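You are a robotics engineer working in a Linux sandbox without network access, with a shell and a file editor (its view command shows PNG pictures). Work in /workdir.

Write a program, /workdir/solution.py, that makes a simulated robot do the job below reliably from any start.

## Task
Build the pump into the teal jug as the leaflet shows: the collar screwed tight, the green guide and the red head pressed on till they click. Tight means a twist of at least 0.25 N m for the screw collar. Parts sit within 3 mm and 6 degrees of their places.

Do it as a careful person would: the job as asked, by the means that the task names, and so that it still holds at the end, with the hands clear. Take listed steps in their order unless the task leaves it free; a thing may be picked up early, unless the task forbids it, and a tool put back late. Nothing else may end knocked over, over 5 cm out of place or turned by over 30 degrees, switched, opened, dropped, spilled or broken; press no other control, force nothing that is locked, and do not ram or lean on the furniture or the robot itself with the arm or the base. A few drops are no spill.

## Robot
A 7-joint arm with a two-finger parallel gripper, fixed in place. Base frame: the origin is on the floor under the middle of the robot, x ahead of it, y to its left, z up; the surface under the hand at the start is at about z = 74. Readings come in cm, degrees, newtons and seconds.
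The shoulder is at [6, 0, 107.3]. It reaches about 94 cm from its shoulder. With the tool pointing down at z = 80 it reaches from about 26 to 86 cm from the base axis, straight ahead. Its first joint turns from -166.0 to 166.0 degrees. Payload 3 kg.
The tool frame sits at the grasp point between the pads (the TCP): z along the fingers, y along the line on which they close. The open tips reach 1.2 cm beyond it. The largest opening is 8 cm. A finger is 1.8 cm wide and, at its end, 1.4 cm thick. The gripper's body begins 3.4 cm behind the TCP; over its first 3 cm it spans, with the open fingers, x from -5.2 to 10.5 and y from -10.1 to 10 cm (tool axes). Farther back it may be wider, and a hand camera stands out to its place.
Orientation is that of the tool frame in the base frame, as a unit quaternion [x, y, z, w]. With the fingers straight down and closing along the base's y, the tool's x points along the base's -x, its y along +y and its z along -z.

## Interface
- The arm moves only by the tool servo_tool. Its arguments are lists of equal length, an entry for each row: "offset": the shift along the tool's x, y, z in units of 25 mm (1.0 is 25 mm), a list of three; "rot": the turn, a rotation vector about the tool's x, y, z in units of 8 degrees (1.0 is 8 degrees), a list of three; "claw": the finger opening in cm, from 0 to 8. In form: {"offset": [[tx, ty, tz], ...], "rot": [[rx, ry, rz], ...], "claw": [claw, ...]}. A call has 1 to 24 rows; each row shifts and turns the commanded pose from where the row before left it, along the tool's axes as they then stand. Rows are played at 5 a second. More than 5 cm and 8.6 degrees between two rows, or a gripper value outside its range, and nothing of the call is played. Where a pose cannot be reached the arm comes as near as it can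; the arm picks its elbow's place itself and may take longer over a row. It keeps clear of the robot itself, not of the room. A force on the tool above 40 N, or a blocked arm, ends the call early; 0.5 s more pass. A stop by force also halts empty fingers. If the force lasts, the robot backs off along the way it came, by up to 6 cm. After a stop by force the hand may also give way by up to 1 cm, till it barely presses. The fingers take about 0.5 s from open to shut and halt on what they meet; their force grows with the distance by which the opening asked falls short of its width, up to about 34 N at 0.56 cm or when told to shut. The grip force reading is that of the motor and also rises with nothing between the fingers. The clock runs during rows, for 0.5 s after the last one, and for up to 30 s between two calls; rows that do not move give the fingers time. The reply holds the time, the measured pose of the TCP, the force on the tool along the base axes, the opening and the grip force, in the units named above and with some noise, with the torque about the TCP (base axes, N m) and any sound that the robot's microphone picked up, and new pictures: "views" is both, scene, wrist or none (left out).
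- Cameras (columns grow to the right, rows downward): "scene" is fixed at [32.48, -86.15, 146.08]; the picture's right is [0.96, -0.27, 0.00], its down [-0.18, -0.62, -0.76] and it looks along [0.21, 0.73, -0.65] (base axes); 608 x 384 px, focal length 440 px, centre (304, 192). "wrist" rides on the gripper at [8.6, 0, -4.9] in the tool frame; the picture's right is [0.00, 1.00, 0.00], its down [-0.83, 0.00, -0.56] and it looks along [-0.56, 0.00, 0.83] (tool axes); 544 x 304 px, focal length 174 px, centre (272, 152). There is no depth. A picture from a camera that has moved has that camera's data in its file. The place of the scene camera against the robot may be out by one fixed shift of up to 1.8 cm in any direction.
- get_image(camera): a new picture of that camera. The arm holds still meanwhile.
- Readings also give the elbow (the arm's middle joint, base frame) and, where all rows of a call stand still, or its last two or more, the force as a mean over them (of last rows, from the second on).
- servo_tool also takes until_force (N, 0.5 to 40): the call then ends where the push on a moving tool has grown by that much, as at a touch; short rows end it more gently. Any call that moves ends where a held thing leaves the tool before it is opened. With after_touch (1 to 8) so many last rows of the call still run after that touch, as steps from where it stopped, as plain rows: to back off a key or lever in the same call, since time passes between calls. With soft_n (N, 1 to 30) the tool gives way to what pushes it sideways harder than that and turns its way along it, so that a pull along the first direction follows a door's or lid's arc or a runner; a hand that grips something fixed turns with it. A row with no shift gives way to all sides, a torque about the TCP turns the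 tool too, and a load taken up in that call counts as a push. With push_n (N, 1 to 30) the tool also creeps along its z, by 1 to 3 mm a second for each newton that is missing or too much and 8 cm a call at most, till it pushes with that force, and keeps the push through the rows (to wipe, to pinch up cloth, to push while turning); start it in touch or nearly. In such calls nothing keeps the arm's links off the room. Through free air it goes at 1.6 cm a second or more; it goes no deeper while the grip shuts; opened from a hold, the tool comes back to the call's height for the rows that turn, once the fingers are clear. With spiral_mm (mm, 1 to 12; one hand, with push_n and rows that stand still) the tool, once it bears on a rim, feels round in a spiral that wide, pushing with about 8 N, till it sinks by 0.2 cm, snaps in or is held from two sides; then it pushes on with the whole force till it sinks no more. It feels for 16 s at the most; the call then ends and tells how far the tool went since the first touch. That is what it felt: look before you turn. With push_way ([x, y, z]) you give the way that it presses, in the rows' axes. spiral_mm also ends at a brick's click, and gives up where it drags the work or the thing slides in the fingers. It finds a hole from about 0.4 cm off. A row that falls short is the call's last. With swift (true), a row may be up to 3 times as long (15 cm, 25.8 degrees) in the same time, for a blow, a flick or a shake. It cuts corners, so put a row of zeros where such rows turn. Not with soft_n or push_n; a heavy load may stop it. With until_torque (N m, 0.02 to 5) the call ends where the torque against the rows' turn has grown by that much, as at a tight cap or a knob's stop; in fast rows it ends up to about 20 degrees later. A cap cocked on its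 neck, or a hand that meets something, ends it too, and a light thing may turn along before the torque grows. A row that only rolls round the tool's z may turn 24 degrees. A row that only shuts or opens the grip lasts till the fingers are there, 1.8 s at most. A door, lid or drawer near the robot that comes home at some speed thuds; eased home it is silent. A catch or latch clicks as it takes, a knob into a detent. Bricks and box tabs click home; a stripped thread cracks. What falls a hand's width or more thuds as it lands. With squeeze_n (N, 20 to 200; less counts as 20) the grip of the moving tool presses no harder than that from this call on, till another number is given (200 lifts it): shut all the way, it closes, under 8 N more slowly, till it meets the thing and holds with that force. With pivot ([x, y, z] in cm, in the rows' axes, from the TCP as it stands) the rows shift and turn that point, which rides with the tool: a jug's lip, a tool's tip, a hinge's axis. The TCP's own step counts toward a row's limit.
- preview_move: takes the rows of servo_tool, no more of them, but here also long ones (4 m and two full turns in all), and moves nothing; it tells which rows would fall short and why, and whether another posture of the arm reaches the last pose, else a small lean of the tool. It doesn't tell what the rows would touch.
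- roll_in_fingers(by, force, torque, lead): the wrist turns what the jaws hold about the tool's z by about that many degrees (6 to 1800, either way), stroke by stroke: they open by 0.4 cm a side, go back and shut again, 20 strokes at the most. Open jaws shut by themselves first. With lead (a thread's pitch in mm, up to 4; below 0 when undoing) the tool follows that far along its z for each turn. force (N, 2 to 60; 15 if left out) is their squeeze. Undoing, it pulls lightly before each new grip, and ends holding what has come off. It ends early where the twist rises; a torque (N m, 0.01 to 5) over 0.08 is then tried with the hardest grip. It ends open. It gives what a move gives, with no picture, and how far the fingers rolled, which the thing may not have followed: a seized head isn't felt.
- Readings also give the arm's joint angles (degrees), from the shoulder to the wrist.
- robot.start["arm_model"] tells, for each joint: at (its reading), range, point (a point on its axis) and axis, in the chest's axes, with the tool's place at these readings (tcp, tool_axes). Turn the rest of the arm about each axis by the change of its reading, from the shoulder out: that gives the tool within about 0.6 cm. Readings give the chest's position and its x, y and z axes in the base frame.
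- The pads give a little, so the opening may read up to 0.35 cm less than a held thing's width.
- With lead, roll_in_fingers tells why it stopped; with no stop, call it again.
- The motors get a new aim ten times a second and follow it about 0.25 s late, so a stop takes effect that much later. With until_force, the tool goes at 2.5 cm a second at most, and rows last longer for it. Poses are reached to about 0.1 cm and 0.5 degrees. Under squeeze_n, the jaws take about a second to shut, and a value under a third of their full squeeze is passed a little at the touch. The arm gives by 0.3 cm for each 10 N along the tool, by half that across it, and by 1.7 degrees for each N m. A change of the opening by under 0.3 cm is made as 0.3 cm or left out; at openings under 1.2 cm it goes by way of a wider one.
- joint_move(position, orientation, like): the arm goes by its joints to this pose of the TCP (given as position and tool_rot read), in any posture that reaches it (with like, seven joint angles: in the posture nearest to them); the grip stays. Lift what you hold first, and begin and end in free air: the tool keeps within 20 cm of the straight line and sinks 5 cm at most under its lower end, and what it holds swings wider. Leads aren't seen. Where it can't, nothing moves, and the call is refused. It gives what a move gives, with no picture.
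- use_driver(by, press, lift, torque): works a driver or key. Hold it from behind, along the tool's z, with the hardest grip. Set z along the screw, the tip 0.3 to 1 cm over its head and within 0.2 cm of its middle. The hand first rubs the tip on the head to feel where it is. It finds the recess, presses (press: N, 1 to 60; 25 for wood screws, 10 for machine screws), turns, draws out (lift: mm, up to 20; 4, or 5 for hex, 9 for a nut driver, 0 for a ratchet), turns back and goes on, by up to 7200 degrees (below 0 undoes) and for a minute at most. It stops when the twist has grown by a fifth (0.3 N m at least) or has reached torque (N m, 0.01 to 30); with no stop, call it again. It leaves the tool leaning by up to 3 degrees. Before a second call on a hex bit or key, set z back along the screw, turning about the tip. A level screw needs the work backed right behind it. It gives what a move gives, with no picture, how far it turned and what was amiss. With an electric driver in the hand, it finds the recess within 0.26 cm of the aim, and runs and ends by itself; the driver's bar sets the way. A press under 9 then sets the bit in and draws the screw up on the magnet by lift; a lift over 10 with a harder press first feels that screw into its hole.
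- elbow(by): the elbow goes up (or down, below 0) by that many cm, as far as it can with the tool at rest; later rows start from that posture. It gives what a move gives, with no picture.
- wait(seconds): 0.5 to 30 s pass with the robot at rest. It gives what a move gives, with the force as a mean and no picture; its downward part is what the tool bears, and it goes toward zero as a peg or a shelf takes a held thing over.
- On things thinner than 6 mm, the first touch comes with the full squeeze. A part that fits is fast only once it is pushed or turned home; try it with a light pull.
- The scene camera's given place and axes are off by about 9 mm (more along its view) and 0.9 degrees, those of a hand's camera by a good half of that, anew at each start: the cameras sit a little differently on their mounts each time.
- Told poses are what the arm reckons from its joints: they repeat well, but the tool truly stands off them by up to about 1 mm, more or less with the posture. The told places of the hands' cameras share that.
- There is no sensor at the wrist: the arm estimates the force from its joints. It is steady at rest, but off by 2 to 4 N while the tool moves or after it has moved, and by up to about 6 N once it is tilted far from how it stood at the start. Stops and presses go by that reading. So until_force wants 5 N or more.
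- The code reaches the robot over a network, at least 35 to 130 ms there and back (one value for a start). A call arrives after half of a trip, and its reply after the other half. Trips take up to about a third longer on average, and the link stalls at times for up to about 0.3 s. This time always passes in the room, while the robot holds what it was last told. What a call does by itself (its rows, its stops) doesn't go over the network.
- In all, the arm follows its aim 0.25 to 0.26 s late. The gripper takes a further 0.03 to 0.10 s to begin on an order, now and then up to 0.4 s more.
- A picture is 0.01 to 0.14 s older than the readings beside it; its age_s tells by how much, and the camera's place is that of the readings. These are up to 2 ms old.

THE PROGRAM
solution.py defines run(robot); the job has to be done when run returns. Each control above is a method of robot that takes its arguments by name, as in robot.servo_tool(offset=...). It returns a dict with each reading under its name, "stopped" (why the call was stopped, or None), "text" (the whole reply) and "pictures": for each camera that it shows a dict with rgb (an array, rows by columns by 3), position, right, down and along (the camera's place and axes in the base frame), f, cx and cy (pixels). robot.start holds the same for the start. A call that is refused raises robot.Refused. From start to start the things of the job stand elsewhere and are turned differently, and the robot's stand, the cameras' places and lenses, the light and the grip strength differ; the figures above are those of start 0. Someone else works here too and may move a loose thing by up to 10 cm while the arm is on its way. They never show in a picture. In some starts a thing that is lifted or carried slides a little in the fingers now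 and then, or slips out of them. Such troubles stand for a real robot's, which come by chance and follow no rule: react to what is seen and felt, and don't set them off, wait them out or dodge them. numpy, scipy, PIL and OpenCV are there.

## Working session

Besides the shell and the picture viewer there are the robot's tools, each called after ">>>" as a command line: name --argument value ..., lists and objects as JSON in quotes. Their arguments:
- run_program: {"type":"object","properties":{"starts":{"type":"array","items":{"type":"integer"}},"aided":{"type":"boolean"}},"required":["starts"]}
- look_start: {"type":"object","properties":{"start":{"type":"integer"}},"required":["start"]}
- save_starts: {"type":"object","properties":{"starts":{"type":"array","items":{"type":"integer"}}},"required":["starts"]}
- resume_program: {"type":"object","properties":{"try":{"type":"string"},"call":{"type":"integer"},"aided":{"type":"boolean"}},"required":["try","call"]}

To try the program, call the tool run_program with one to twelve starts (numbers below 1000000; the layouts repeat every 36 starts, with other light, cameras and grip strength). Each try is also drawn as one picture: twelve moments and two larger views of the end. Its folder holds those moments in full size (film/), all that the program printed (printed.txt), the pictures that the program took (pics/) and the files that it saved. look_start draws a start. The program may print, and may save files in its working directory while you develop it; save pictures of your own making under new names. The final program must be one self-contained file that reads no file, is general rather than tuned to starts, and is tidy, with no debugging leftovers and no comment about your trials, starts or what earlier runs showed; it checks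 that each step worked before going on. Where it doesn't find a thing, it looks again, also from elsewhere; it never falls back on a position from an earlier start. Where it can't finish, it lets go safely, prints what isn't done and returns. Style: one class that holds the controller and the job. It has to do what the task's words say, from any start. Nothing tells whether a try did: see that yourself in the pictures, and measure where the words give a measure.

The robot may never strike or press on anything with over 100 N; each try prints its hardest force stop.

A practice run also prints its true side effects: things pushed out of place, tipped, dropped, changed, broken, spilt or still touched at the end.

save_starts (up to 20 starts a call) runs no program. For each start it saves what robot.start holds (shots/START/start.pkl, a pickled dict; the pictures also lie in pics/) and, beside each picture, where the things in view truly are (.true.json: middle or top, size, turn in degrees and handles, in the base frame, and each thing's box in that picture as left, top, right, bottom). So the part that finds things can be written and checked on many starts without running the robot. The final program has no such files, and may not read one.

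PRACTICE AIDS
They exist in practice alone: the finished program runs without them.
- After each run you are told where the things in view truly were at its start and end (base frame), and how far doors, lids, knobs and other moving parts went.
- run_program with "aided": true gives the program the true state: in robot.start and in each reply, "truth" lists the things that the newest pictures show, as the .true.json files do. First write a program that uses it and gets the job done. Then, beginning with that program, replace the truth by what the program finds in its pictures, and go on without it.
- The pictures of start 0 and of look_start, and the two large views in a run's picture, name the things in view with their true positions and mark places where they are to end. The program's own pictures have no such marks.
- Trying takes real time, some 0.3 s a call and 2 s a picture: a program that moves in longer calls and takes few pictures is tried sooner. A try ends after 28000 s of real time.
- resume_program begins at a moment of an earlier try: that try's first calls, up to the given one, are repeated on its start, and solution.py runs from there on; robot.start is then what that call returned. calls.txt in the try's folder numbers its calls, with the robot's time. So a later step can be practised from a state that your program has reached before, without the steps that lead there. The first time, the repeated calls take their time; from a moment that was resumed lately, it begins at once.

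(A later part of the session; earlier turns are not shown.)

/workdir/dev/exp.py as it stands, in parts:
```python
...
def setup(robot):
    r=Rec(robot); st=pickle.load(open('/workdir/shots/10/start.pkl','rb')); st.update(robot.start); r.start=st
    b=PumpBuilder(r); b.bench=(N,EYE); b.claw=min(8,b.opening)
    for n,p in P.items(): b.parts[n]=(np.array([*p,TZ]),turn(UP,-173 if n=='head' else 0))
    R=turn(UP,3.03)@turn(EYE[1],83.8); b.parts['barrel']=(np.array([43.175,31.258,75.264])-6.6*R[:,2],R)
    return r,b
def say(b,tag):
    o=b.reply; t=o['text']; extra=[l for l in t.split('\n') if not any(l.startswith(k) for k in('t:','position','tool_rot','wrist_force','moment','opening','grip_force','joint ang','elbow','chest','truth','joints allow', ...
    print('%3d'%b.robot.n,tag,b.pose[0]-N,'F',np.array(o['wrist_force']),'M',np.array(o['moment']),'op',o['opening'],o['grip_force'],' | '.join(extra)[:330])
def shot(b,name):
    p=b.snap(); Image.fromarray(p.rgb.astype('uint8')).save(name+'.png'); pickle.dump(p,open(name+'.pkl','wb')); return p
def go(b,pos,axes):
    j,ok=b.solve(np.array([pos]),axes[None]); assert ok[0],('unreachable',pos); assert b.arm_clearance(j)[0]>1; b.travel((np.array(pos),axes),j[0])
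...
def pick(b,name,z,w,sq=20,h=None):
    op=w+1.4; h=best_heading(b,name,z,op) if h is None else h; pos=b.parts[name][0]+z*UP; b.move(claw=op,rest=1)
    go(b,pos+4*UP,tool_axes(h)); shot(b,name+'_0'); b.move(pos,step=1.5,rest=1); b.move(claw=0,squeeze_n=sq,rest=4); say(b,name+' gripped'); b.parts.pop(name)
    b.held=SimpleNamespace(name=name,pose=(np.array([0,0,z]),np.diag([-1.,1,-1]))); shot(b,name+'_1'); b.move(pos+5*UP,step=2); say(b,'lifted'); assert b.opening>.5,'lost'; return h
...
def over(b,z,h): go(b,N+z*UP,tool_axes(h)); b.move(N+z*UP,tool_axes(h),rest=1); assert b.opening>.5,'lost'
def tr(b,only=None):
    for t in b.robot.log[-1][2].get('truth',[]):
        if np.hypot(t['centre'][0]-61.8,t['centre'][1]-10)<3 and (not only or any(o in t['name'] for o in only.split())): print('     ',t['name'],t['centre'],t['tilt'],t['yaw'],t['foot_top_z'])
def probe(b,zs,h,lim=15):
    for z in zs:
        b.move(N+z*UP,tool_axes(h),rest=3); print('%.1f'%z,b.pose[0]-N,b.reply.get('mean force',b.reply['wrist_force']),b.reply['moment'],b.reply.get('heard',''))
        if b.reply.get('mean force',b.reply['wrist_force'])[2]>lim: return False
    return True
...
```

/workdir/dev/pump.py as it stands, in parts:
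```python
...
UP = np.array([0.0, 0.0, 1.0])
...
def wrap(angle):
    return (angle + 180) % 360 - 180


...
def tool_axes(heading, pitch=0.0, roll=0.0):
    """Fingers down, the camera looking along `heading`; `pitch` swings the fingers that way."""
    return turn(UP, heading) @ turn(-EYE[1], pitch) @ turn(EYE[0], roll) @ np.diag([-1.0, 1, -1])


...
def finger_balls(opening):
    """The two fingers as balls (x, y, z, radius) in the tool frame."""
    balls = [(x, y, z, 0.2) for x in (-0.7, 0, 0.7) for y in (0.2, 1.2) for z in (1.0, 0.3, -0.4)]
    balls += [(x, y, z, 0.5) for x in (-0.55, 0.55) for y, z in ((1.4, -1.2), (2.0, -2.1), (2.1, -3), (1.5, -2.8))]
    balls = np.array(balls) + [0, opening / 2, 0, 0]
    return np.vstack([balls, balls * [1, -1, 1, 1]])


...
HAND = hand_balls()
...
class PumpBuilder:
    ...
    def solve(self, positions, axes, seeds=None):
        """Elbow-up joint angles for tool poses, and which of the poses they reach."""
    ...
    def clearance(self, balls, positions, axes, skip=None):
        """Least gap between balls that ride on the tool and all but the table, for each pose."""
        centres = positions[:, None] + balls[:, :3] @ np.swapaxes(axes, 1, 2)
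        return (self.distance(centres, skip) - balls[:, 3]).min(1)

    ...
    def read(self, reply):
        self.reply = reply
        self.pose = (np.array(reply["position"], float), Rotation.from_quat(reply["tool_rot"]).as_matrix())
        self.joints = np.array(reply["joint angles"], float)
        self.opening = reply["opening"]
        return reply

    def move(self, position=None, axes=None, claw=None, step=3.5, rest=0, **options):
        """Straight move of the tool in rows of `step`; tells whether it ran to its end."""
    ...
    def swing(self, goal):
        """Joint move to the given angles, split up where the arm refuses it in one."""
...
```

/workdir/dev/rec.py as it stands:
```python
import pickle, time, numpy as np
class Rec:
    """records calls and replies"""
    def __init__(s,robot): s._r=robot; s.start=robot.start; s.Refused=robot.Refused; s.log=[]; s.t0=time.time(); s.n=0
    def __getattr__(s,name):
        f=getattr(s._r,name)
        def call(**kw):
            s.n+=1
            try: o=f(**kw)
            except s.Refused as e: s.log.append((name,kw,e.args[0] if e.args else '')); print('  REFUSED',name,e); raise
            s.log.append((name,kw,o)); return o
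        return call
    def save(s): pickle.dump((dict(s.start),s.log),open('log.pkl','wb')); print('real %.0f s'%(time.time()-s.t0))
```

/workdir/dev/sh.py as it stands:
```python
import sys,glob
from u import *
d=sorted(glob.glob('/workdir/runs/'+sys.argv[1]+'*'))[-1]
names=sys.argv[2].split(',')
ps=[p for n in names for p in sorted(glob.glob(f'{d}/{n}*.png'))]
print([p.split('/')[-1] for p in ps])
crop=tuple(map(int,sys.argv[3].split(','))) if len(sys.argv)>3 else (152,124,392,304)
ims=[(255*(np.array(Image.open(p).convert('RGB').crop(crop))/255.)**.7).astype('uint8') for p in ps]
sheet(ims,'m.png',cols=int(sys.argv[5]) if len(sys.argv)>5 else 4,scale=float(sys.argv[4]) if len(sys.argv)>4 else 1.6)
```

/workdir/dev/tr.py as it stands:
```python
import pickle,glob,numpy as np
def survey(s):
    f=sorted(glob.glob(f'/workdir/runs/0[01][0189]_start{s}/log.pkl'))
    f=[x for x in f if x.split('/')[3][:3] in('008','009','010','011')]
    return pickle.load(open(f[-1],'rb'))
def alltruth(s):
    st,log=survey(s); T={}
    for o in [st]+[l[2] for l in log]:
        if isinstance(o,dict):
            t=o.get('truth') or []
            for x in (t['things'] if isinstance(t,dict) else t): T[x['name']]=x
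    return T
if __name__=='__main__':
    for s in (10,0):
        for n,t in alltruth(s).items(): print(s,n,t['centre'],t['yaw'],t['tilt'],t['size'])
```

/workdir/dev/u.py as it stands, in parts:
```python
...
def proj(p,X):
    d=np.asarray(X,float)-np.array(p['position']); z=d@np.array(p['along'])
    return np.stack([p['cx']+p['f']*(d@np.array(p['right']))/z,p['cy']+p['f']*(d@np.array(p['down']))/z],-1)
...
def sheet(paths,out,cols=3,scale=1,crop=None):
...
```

```bash
cd /workdir && sed -n 268,272p runs/028_start10/calls.txt | tr '\n' ';'; sed -n 295,304p runs/028_start10/calls.txt | tr '\n' ';'; cat > solution.py <<'E'
import sys
sys.path.insert(0,'/workdir/dev')
from exp import *
def run(robot):
    r,b=setup(robot); b.stack=[(2.4,14.4),(1.6,16.4),(1.05,17.6),(.6,20)]; b.claw=3.5
    for n in('seal','barrel','ball','spring','piston','collar','guide','ring'): b.parts.pop(n)
    for pos,h in (([50,0,100],30),([62,10,100],-40),([70,-20,101],100)):
        A=tool_axes(h); j=b.solve(np.array([pos],float),A[None])[0][0]; b.swing(j); e=[b.pose[0]-pos]
        for k in range(2): b.move(rest=2); e.append(b.pose[0]-pos)
        b.move(b.aim[0]-5*UP,rest=1); e.append(b.pose[0]-pos+5*UP); b.move(b.aim[0]+5*UP,rest=1); e.append(b.pose[0]-pos); print(np.array(e).tolist().__repr__()[:0],np.array(e).ravel())
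    hs=np.array([-30,-20,20,30,40,50,140,150.]); ax=tool_axes(hs,0*hs); pos=np.tile(b.parts['head'][0]+1.9*UP,(len(hs),1))
    g=b.clearance(np.vstack([HAND,finger_balls(5)]),pos,ax,skip='head'); print(g); h=hs[g.argmax()]; assert g.max()>.4
    h=pick(b,'head',1.9,3.6,sq=30,h=h); H=wrap(h+(-95+173)-40)+40
    print(H); over(b,19.7+1.9+1.5,H); shot(b,'h2'); tr(b,'head')
    probe(b,np.arange(21.8,18.5,-.25),H,24); shot(b,'h3'); tr(b,'head piston')
E
```

```text
268 370.2 s servo_tool;269 371.2 s servo_tool;270 371.2 s get_image;271 372.5 s servo_tool;272 373.6 s servo_tool;295 404.9 s get_image;296 407.0 s servo_tool;297 407.9 s servo_tool;298 408.0 s get_image;299 409.2 s servo_tool;300 410.3 s servo_tool;301 411.8 s joint_move;302 413.9 s servo_tool;303 413.9 s get_image;304 415.1 s servo_tool;
```

>>> resume_program --try "028_start10" --call 298 --aided true

```text
start 10: the program ran to its end; ended at 458 s after 37 calls; force stops 0; side effects: pp head is still touched; picture: runs/029_start10/film.png
truly, at the start (base frame, cm): neck seal middle [57.0, 26.3, 74.7], turned 136.0 degrees; pump barrel middle [42.9, 31.4, 75.3], turned 90.0 degrees; valve ball middle [46.4, 3.0, 74.6], turned 7.0 degrees; pump spring middle [63.4, 33.1, 76.0], turned 124.0 degrees; pump piston middle [49.5, 21.6, 77.5], turned 104.0 degrees; dose ring middle [55.7, -15.0, 74.6], turned -119.0 degrees; screw collar middle [44.3, 7.7, 75.0], turned 167.0 degrees; stem guide middle [73.0, 7.9, 74.8], turned -101.0 degrees; pump head middle [59.7, -4.7, 75.2], turned -173.0 degrees; teal quart jug middle [61.8, 10.0, 81.0], turned -90.0 degrees
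truly, at the end (base frame, cm): pump barrel middle [61.8, 10.0, 82.8], turned -135.0 degrees; dose ring middle [61.9, 10.0, 91.0], turned -119.0 degrees; screw collar middle [61.8, 10.0, 87.4], turned -26.0 degrees; stem guide middle [61.8, 10.0, 89.5], turned -104.0 degrees; pump head middle [61.8, 7.9, 93.7], turned -96.0 degrees; teal quart jug middle [61.8, 10.0, 81.0], turned -95.0 degrees; pump leaflet middle [88.3, 11.9, 87.3], turned -90.0 degrees
 [-0.01 -0.02 -0.02  0.04 -0.04  0.    0.04 -0.04  0.   -0.01  0.01  0.    0.03  0.    0.01]
 [ 0.04 -0.04 -0.02  0.02 -0.06 -0.01  0.02 -0.06 -0.02  0.02 -0.07  0.02 -0.01 -0.05  0.06]
 [0.01 0.   0.05 0.01 0.01 0.06 0.01 0.01 0.05 0.03 0.01 0.   0.02 0.02 0.  ]
[-0.36 -0.76 -0.76 -0.35  0.58  1.94  0.55 -0.36]
 20 head gripped [ -0.03 -14.43   1.93] F [-0.6  1.2  1.5] M [0.07 0.04 0.1 ] op 3.48 27.2 stops so far: 1, the hardest at 63 N
 22 lifted [ -0.06 -14.43   6.98] F [0.1 2.  1.1] M [-0.11  0.3  -0.1 ] op 3.48 27.0 stops so far: 1, the hardest at 63 N
128.0
      pump head [61.8, 7.8, 96.4] 1 -96.0 [95.2, 97.6]
21.8 [-0.   -0.01 21.86] [0.08, 2.74, 2.18] [-0.36, 0.14, 0.15] 
21.6 [ 0.03 -0.02 21.65] [0.6, 2.69, 2.27] [-0.32, 0.26, 0.19] 
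21.3 [ 0.03 -0.03 21.54] [-0.56, 3.13, 6.82] [-0.35, 0.24, 0.19] 
21.1 [ 0.06 -0.02 21.53] [-1.37, 2.98, 10.73] [-0.34, 0.26, 0.19] 
20.8 [ 0.05 -0.02 20.97] [0.9, 2.02, 15.51] [-0.19, 0.24, 0.25] 
20.6 [ 0.07  0.   20.9 ] [0.38, 1.67, 19.15] [-0.15, 0.31, 0.26] 
20.3 [ 0.06 -0.02 20.41] [-0.11, 1.39, 20.11] [-0.21, 0.27, 0.16] snap
20.1 [ 0.08 -0.03 20.4 ] [-0.72, 1.35, 23.89] [-0.21, 0.27, 0.16] 
19.8 [ 0.1   0.03 20.35] [-2.7, 0.03, 34.66] [-0.21, 0.21, 0.16] 
      pump head [61.8, 7.9, 93.7] 4 -96.0 [92.2, 95.1]
```

```bash
cd /workdir && cat > solution.py <<'E'
import sys
sys.path.insert(0,'/workdir/dev')
from exp import *
def run(robot):
    r,b=setup(robot); b.stack=[(2.4,14.4),(6,21)]; b.claw=0; b.parts={}
    b.move(b.pose[0]+.6*UP,rest=2); say(b,'ease'); b.move(claw=5.5,rest=3); b.move(b.aim[0]+6*UP); shot(b,'e0'); tr(b)
    for k,h in enumerate((0,90)):
        A=tool_axes(h,20); go(b,N+[0,0,26]-A@[-3,0,4]*[1,1,0],A); shot(b,'e%d'%(k+1))
    tr(b,'head')
E
```

```text
(no output)
```

>>> resume_program --try "029_start10" --call 335 --aided true

```text
start 10: the program ran to its end; ended at 470 s after 8 calls; force stops 0; side effects: none; picture: runs/030_start10/film.png
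truly, at the start (base frame, cm): neck seal middle [57.0, 26.3, 74.7], turned 136.0 degrees; pump barrel middle [42.9, 31.4, 75.3], turned 90.0 degrees; valve ball middle [46.4, 3.0, 74.6], turned 7.0 degrees; pump spring middle [63.4, 33.1, 76.0], turned 124.0 degrees; pump piston middle [49.5, 21.6, 77.5], turned 104.0 degrees; dose ring middle [55.7, -15.0, 74.6], turned -119.0 degrees; screw collar middle [44.3, 7.7, 75.0], turned 167.0 degrees; stem guide middle [73.0, 7.9, 74.8], turned -101.0 degrees; pump head middle [59.7, -4.7, 75.2], turned -173.0 degrees; teal quart jug middle [61.8, 10.0, 81.0], turned -90.0 degrees
truly, at the end (base frame, cm): pump barrel middle [61.8, 10.0, 82.8], turned -135.0 degrees; dose ring middle [61.9, 10.0, 91.0], turned -119.0 degrees; screw collar middle [61.8, 10.0, 87.4], turned -26.0 degrees; stem guide middle [61.8, 10.0, 89.5], turned -104.0 degrees; pump head middle [61.6, 8.0, 93.7], turned -96.0 degrees; teal quart jug middle [61.8, 10.0, 81.0], turned -95.0 degrees; pump leaflet middle [88.3, 11.9, 87.3], turned -90.0 degrees
  1 ease [ 0.08  0.03 20.34] F [-1.2  1.6 23.4] M [-0.21  0.09  0.16] op 3.48 27.5 stops so far: 1, the hardest at 63 N
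      pump barrel [61.8, 10.0, 82.8] 0 -135.0 [76.2, 89.4]
      pump piston [61.8, 10.0, 90.1] 0 92.0 [86.6, 93.6]
      dose ring [61.9, 10.0, 91.0] 0 -119.0 [90.4, 91.6]
      screw collar [61.8, 10.0, 87.4] 0 -26.0 [86.4, 88.4]
      stem guide [61.8, 10.0, 89.5] 0 -104.0 [88.7, 90.4]
      pump head [61.6, 8.0, 93.7] 2 -96.0 [92.4, 95.0]
      teal quart jug [61.8, 10.0, 81.0] 0 -95.0 [74.6, 87.4]
      pump head [61.6, 8.0, 93.7] 2 -96.0 [92.4, 95.0]
```

```bash
cd /workdir/dev && python sh.py 030 e 172,40,372,240 2 3; cp m.png m1.png; python sh.py 029 h[23],head_1 172,40,372,304 1.6 3; python -c "
from u import *
sheet(['m.png','m1.png'],'m.png',cols=1)"
```

```text
['e0.png', 'e1.png', 'e2.png']
['h2.png', 'h3.png', 'head_1.png']
```

View /workdir/dev/m.png

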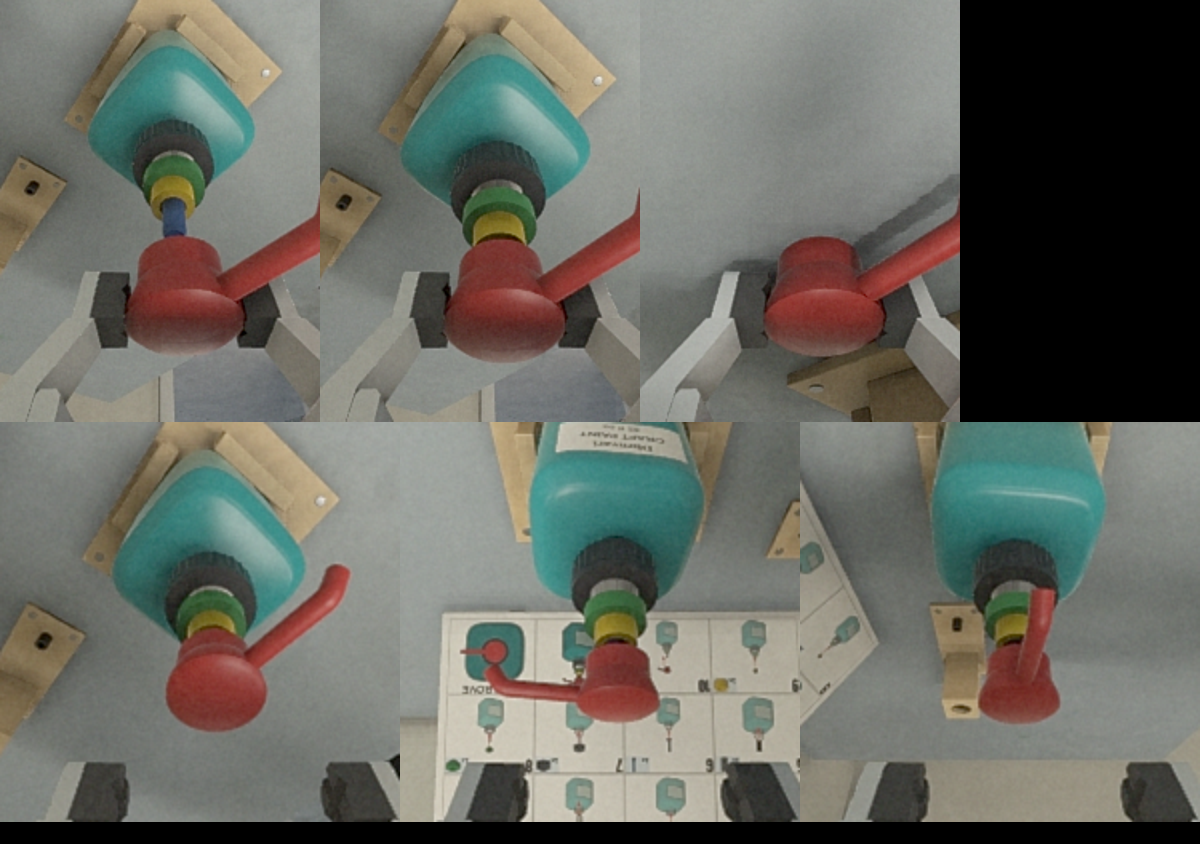

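```bash
cd /workdir/dev && python -c "
from u import *
from tr import *
ims=[]
for s in range(35):
    st,log=survey(s); ps=[o['pictures']['wrist'] for n,k,o in log if n=='get_image' and 'wrist' in o['pictures']]
    ims.append(np.asarray(ps[0]['rgb']))
sheet(ims,'m.png',cols=5,scale=.6)"
```

```text
(no output)
```

View /workdir/dev/m.png

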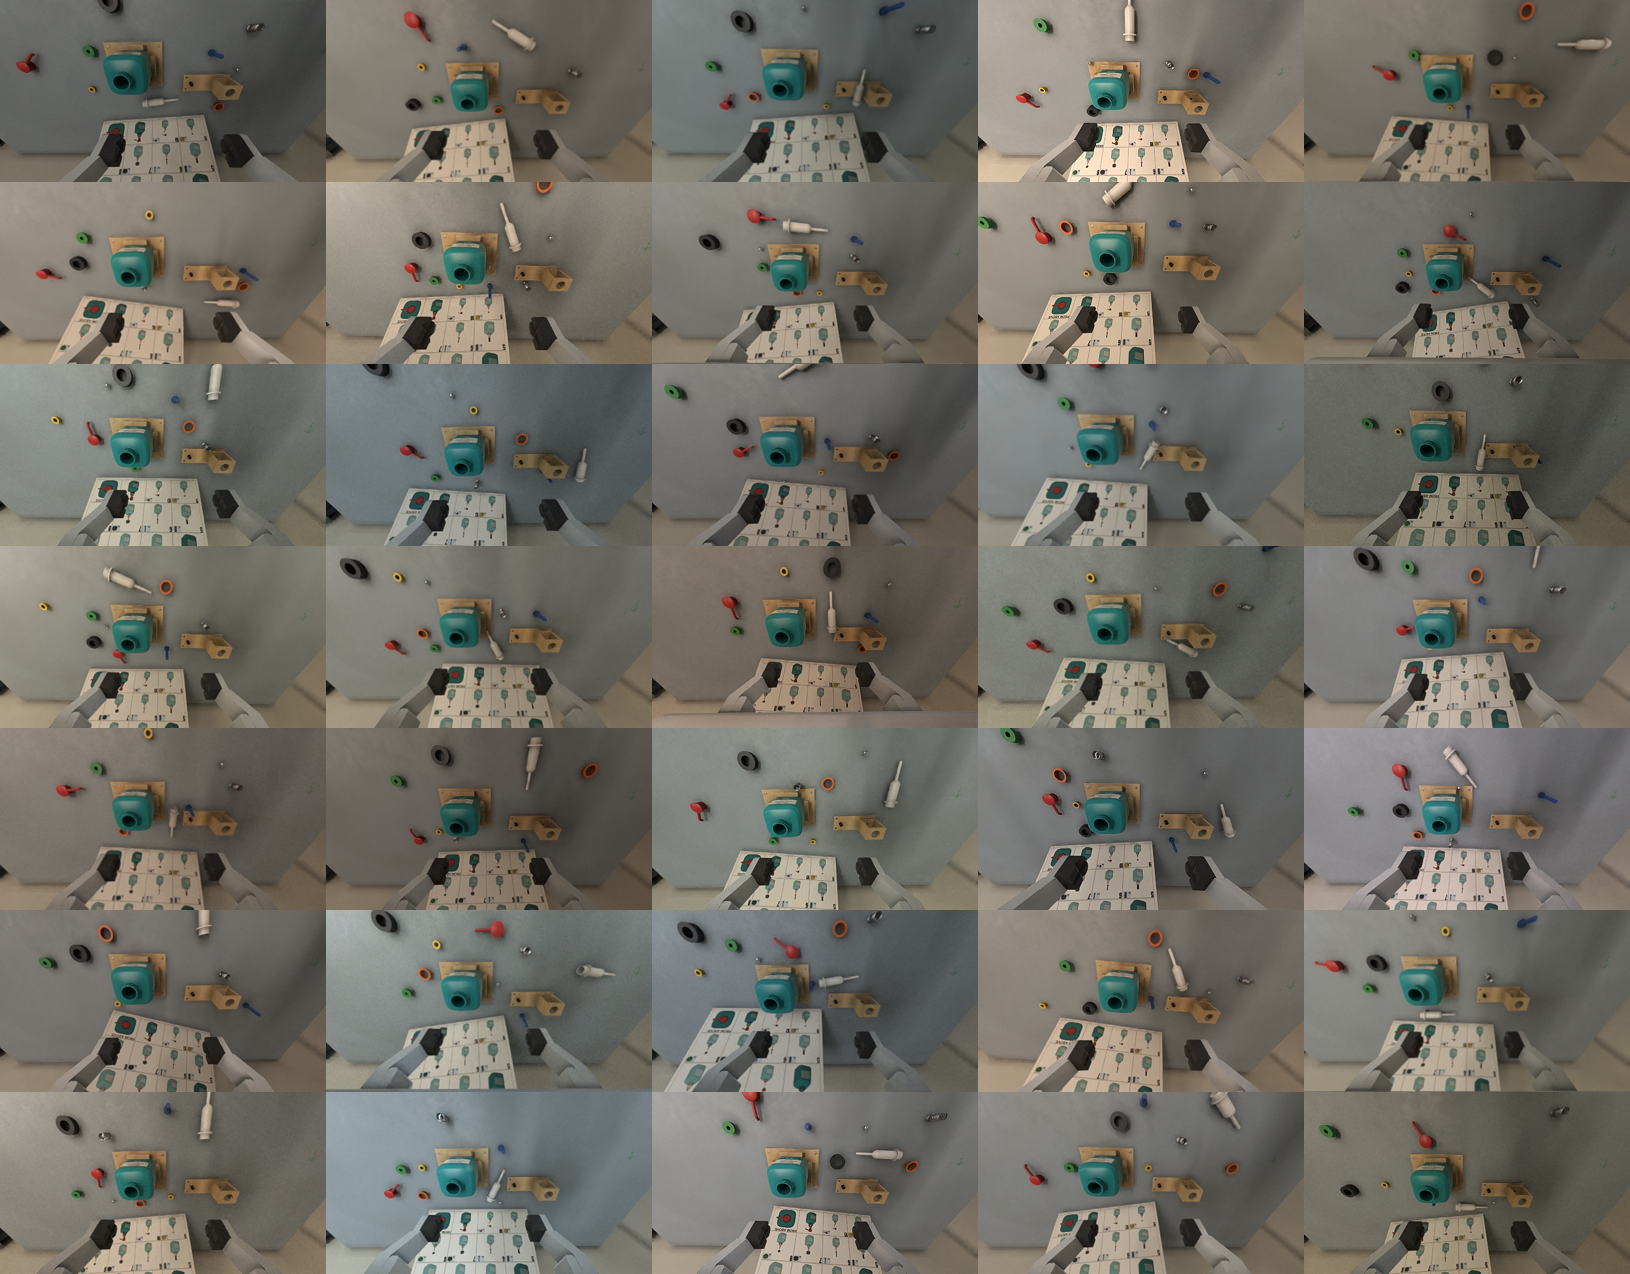

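```bash
cd /workdir/dev && cat > col.py <<'E'
from u import *
from tr import *
import cv2,collections
S=collections.defaultdict(list)
for s in range(35):
    st,log=survey(s); T=alltruth(s); j=T['teal quart jug']; h=np.radians(j['yaw']+90); Rb=np.array([[np.cos(h),-np.sin(h),0],[np.sin(h),np.cos(h),0],[0,0,1]]); o0=np.array([*j['centre'][:2],74])
    for n,k,o in log:
        if n!='get_image' or 'wrist' not in o['pictures']: continue
        p=o['pictures']['wrist']; a=cv2.GaussianBlur(np.asarray(p['rgb'],np.float32),(0,0),.8)+4
        G=np.array([(x,y,0) for x in np.arange(-28,16,2.) for y in np.arange(-40,44,2.)]); G=G[(np.hypot(G[:,0],G[:,1])>14)]@Rb.T+o0
        uv=proj(p,G).round().astype(int); m=(uv[:,0]>0)&(uv[:,0]<544)&(uv[:,1]>0)&(uv[:,1]<215)&((G-p['position'])@p['along']>0); tab=np.median(a[uv[m,1],uv[m,0]],0)
        L=np.log(a/tab); F=np.stack([L[...,0]-L[...,1],L[...,2]-L[...,1],L[...,1]],-1)
        S['table'].append(F[uv[m,1],uv[m,0]][::20])
        for name,P in(('wood',[(6,21,.6),(0,-7.5,.6),(6,24.6,7.8)]),('teal',[(3.5,0,11.3),(-3.5,0,11.3)]),('paper',[])):
            for q in P:
                u,v=proj(p,Rb@q+o0).round().astype(int)
                if 0<u<544 and 0<v<215: S[name].append(F[v,u][None])
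        for t in o['truth']:
            x0,y0,x1,y1=t['box']
            if 'jug' in t['name'] or 'leaf' in t['name'] or y1>215 or x0<3 or y0<3 or x1>540: continue
            c=Rb.T@(np.array(t['centre'])-o0)
            if np.hypot(*c[:2])<16 or np.hypot(c[0]-6,c[1]-23)<13: continue
            f=F[y0:y1,x0:x1].reshape(-1,3); d=np.linalg.norm(f*[2,2,1],axis=1); S[t['name']].append(f[d>np.percentile(d,75)][::5])
np.set_printoptions(precision=2,suppress=True)
im=np.full((700,1500,3),255,np.uint8); cols=dict(table=(128,128,128),wood=(170,130,60),teal=(0,150,150),seal=(255,120,0),barrel=(255,0,255),ball=(0,255,255),spring=(120,200,255),piston=(0,0,255),ring=(220,220,0),collar=(0,0,0),guide=(0,200,0),head=(220,0,0))
for n,f in S.items():
    f=np.vstack(f); print(n,len(f),np.percentile(f,[10,50,90],axis=0).T.tolist().__class__ and np.percentile(f,[10,50,90],axis=0).T.ravel())
    for q in f[np.random.permutation(len(f))[:900]]:
        cv2.circle(im,(int(300+q[0]*250),int(250-q[1]*250)),1,cols[n.split()[-1]],-1)
        if np.abs(q[:2]).max()<.25: cv2.circle(im,(int(1100+(q[0]-q[1])*900),int(250-q[2]*250)),1,cols[n.split()[-1]],-1)
Image.fromarray(im).save('m.png')
E
python col.py
```

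```text
Traceback (most recent call last):
  File "/workdir/dev/col.py", line 19, in <module>
    x0,y0,x1,y1=t['box']
                ~^^^^^^^
KeyError: 'box'
```

View /workdir/dev/m.png

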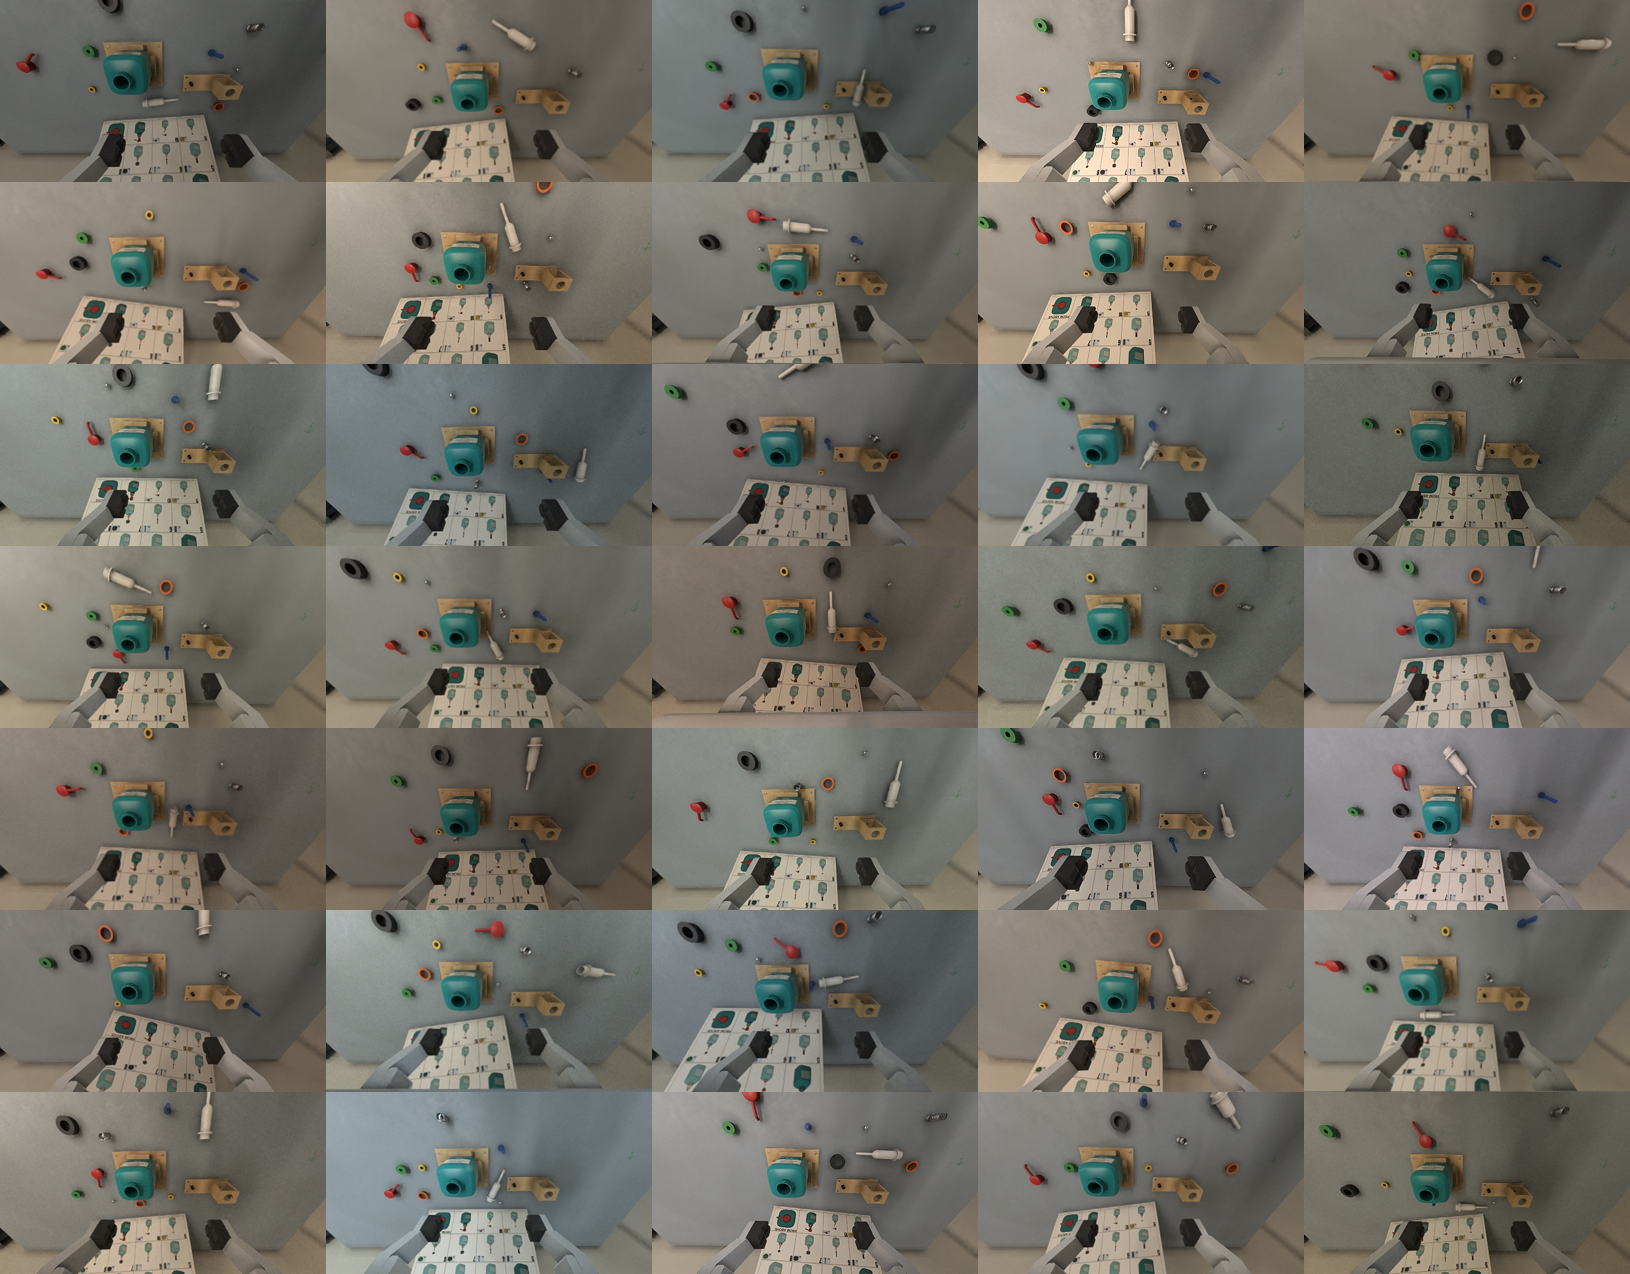

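```bash
cd /workdir/dev && python - <<'E'
s=open('col.py').read()
s=s.replace("x0,y0,x1,y1=t['box']","q=proj(p,np.array(t['centre'])+max(t['size'])/2.3*np.array([[1,0,0],[-1,0,0],[0,1,0],[0,-1,0]])); x0,y0=q.min(0).astype(int)-3; x1,y1=q.max(0).astype(int)+3")
s=s.replace("np.percentile(d,75)","np.percentile(d,88)")
open('col.py','w').write(s)
E
python col.py
```

```text
table 5236 [-0.07 -0.01  0.01 -0.02  0.    0.06 -0.34  0.02  0.21]
wood 449 [-0.66  0.18  0.23 -0.36 -0.31  0.01 -0.32 -0.03  0.25]
teal 81 [-1.   -0.54 -0.3  -0.02 -0.    0.01 -0.29 -0.01  0.25]
pump spring 1080 [-0.01  0.03  0.06 -0.07 -0.03  0.01 -1.01 -0.72 -0.51]
dose ring 390 [ 0.15  0.24  0.36 -1.87 -1.25 -0.83 -1.28 -0.64 -0.1 ]
pump head 4452 [ 0.92  1.12  1.26 -0.11 -0.07 -0.01 -1.68 -1.08 -0.81]
screw collar 2649 [-0.06  0.02  0.09 -0.08 -0.01  0.06 -2.84 -2.12 -1.21]
pump barrel 6230 [-0.04  0.01  0.07 -0.06 -0.02  0.05 -0.89 -0.48  0.45]
neck seal 1011 [ 0.59  0.77  0.92 -1.08 -0.76 -0.42 -1.81 -1.24 -0.56]
valve ball 234 [-0.05  0.    0.04 -0.05 -0.    0.04 -0.65 -0.37  0.32]
stem guide 1312 [-0.89 -0.64 -0.48 -0.86 -0.59 -0.44 -1.62 -0.71 -0.09]
pump piston 1773 [-0.37 -0.28 -0.1   0.23  0.43  0.51 -1.18 -0.91 -0.49]
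```

```bash
cd /workdir; ls; ls src dev runs; wc -l src/* dev/*.py; cat src/a_head.py
```

```text
dev
pics
runs
shots
solution.py
src
start0
dev:
__pycache__
base.py
bench.py
bench0.pkl
col.py
exp.py
fx.py
fx2.py
g1.py
geo.py
hd.py
kin.py
m.png
m1.png
m2.png
pump.py
rec.py
sh.py
t1.py
tab.py
tab2.py
tr.py
u.py

runs:
002_start1
004_start10
005_start10
006_start10
007_start0
008_start3
009_start0
009_start1
009_start10
009_start11
009_start12
009_start2
009_start4
009_start5
009_start6
009_start7
009_start8
009_start9
010_start11
010_start13
010_start14
010_start15
010_start16
010_start17
010_start18
010_start19
010_start20
010_start21
010_start22
010_start6
011_start23
011_start24
011_start25
011_start26
011_start27
011_start28
011_start29
011_start30
011_start31
011_start32
011_start33
011_start34
012_start10
013_start10
014_start10
015_start10
016_start10
017_start10
018_start10
019_start10
020_start10
021_start10
022_start10
023_start10
024_start10
025_start10
026_start10
027_start10
028_start10
029_start10
030_start10

src:
a_head.py
b_parts.py
c_arm.py
d_survey0.py
  106 src/a_head.py
   50 src/b_parts.py
  198 src/c_arm.py
   33 src/d_survey0.py
   41 dev/base.py
   45 dev/bench.py
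   31 dev/col.py
   50 dev/exp.py
   20 dev/fx.py
   16 dev/fx2.py
   49 dev/g1.py
   66 dev/geo.py
   14 dev/hd.py
   14 dev/kin.py
  387 dev/pump.py
   13 dev/rec.py
    9 dev/sh.py
    8 dev/t1.py
   13 dev/tab.py
   18 dev/tab2.py
   15 dev/tr.py
   26 dev/u.py
 1222 total
"""Builds the paint pump into the teal jug, in the order that the leaflet shows.

Lengths are in cm, angles in degrees and forces in N.  A pose is a pair
(position, axes).  The bench frame has its origin on the table under the jug's
neck, x towards the leaflet and y to the left.
"""
from types import SimpleNamespace

import cv2
import numpy as np
from scipy.optimize import minimize
from scipy.spatial.transform import Rotation

UP = np.array([0.0, 0.0, 1.0])
EYE = np.eye(3)
TABLE_Z = 74.0
CAMERA_IN_TOOL = np.array([8.6, 0.0, -4.9])

# Fixtures as boxes in the bench frame: x from, x to, y from, y to, height.
PLATES = [(-7, 7, -8.5, 8.5, 0.6), (3, 9, 15.5, 30.5, 0.6)]
BLOCKS = [(-6.2, 6.2, -3.4, 3.4, 3.0), (-3.4, 3.4, -6.2, 6.2, 3.0),
          (3.8, 8.2, 24.3, 30, 7.8), (5.3, 6.7, 17.2, 18.6, 2.4)]
SCREWS = [(x, y) for x in (-5.9, 5.9) for y in (-7.4, 7.4)] + [(3.9, 16.4), (8.1, 16.4)]
JUG_HALF, JUG_CORNER, JUG_SHOULDER, NECK_TOP = 5.0, 2.0, 11.6, 13.4
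LEAFLET_FOOT, LEAFLET_SIDES, LEAFLET_TOP = 17.5, (-19.2, 23.2), (30.3, 27.2)
WALL_X = 37.0


def unit(v):
    return v / np.linalg.norm(v, axis=-1, keepdims=True)


def grid(*axes):
    return np.stack(np.meshgrid(*axes, indexing="ij"), -1).reshape(-1, len(axes)).astype(float)


def wrap(angle):
    return (angle + 180) % 360 - 180


def turn(axis, angle):
    """Rotation matrix (or matrices) about an axis."""
    return Rotation.from_rotvec(np.multiply.outer(angle, axis), degrees=True).as_matrix()


def turn_between(a, b):
    """Rotation vector that carries the axes a onto the axes b."""
    return Rotation.from_matrix(b @ np.swapaxes(a, -1, -2)).as_rotvec(degrees=True)


def heading_of(v):
    return np.degrees(np.arctan2(v[..., 1], v[..., 0]))


def tool_axes(heading, pitch=0.0, roll=0.0):
    """Fingers down, the camera looking along `heading`; `pitch` swings the fingers that way."""
    return turn(UP, heading) @ turn(-EYE[1], pitch) @ turn(EYE[0], roll) @ np.diag([-1.0, 1, -1])


def box_distance(offsets, half):
    """Signed distance of points from a box with the given half sizes."""
    d = np.abs(offsets) - half
    return np.linalg.norm(np.maximum(d, 0), axis=-1) + np.minimum(d.max(-1), 0)


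def project(camera, points):
    """Pixel (column, row) and depth of points."""
    q = (points - camera.position) @ camera.axes
    return q[..., :2] / np.maximum(q[..., 2:], 0.1) * camera.f + camera.centre, q[..., 2]


def cast(camera, pixel, z):
    """Point at height z that a pixel shows."""
    ray = camera.axes @ np.append((pixel - camera.centre) / camera.f, 1)
    return camera.position + ray * (z - camera.position[2]) / ray[2]


def sample(image, pixels):
    """Bilinear values of an image at pixels of any array shape."""
    flat = pixels.reshape(-1, 2).astype(np.float32)
    rows = np.resize(flat, (len(flat) // 1000 + 1, 1000, 2))
    values = cv2.remap(image, rows, None, cv2.INTER_LINEAR, borderMode=cv2.BORDER_REPLICATE)
    return values.reshape((-1,) + image.shape[2:])[:len(flat)].reshape(pixels.shape[:-1] + image.shape[2:])


def finger_balls(opening):
    """The two fingers as balls (x, y, z, radius) in the tool frame."""
    balls = [(x, y, z, 0.2) for x in (-0.7, 0, 0.7) for y in (0.2, 1.2) for z in (1.0, 0.3, -0.4)]
    balls += [(x, y, z, 0.5) for x in (-0.55, 0.55) for y, z in ((1.4, -1.2), (2.0, -2.1), (2.1, -3), (1.5, -2.8))]
    balls = np.array(balls) + [0, opening / 2, 0, 0]
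    return np.vstack([balls, balls * [1, -1, 1, 1]])


def hand_balls():
    """The gripper's body, the camera and the last link as balls in the tool frame."""
    span = np.linspace(-9.2, 9.2, 17)
    return np.vstack([
        grid([-1.1, 1.1], span, [-4.3], [0.9]), grid([-1.4, 1.4], span[::2], [-5.8], [1.0]),
        grid([-1.5, 1.5], np.linspace(-8.7, 8.7, 9), [-7.6, -9.6], [1.5]),
        grid([-4.7, -3.5], [-1.2, 0, 1.2], [-4.8, -6.2, -7.7], [0.6]),
        grid([9.15], [-0.6, 0.6], [-6.4], [1.7]), [(4, 0, -8.8, 0.9), (5.4, 0, -8.2, 0.9), (6.8, 0, -7.7, 0.9)],
        grid([-1.6, 1.6], [-7], [-12.6], [2.1]), [(0, 6, -12, 1.8), (0, 8.5, -11.5, 1.8)],
        grid([0], [0], [-14.5, -17.5, -21, -24.5], [4.9])])


HAND = hand_balls()
```

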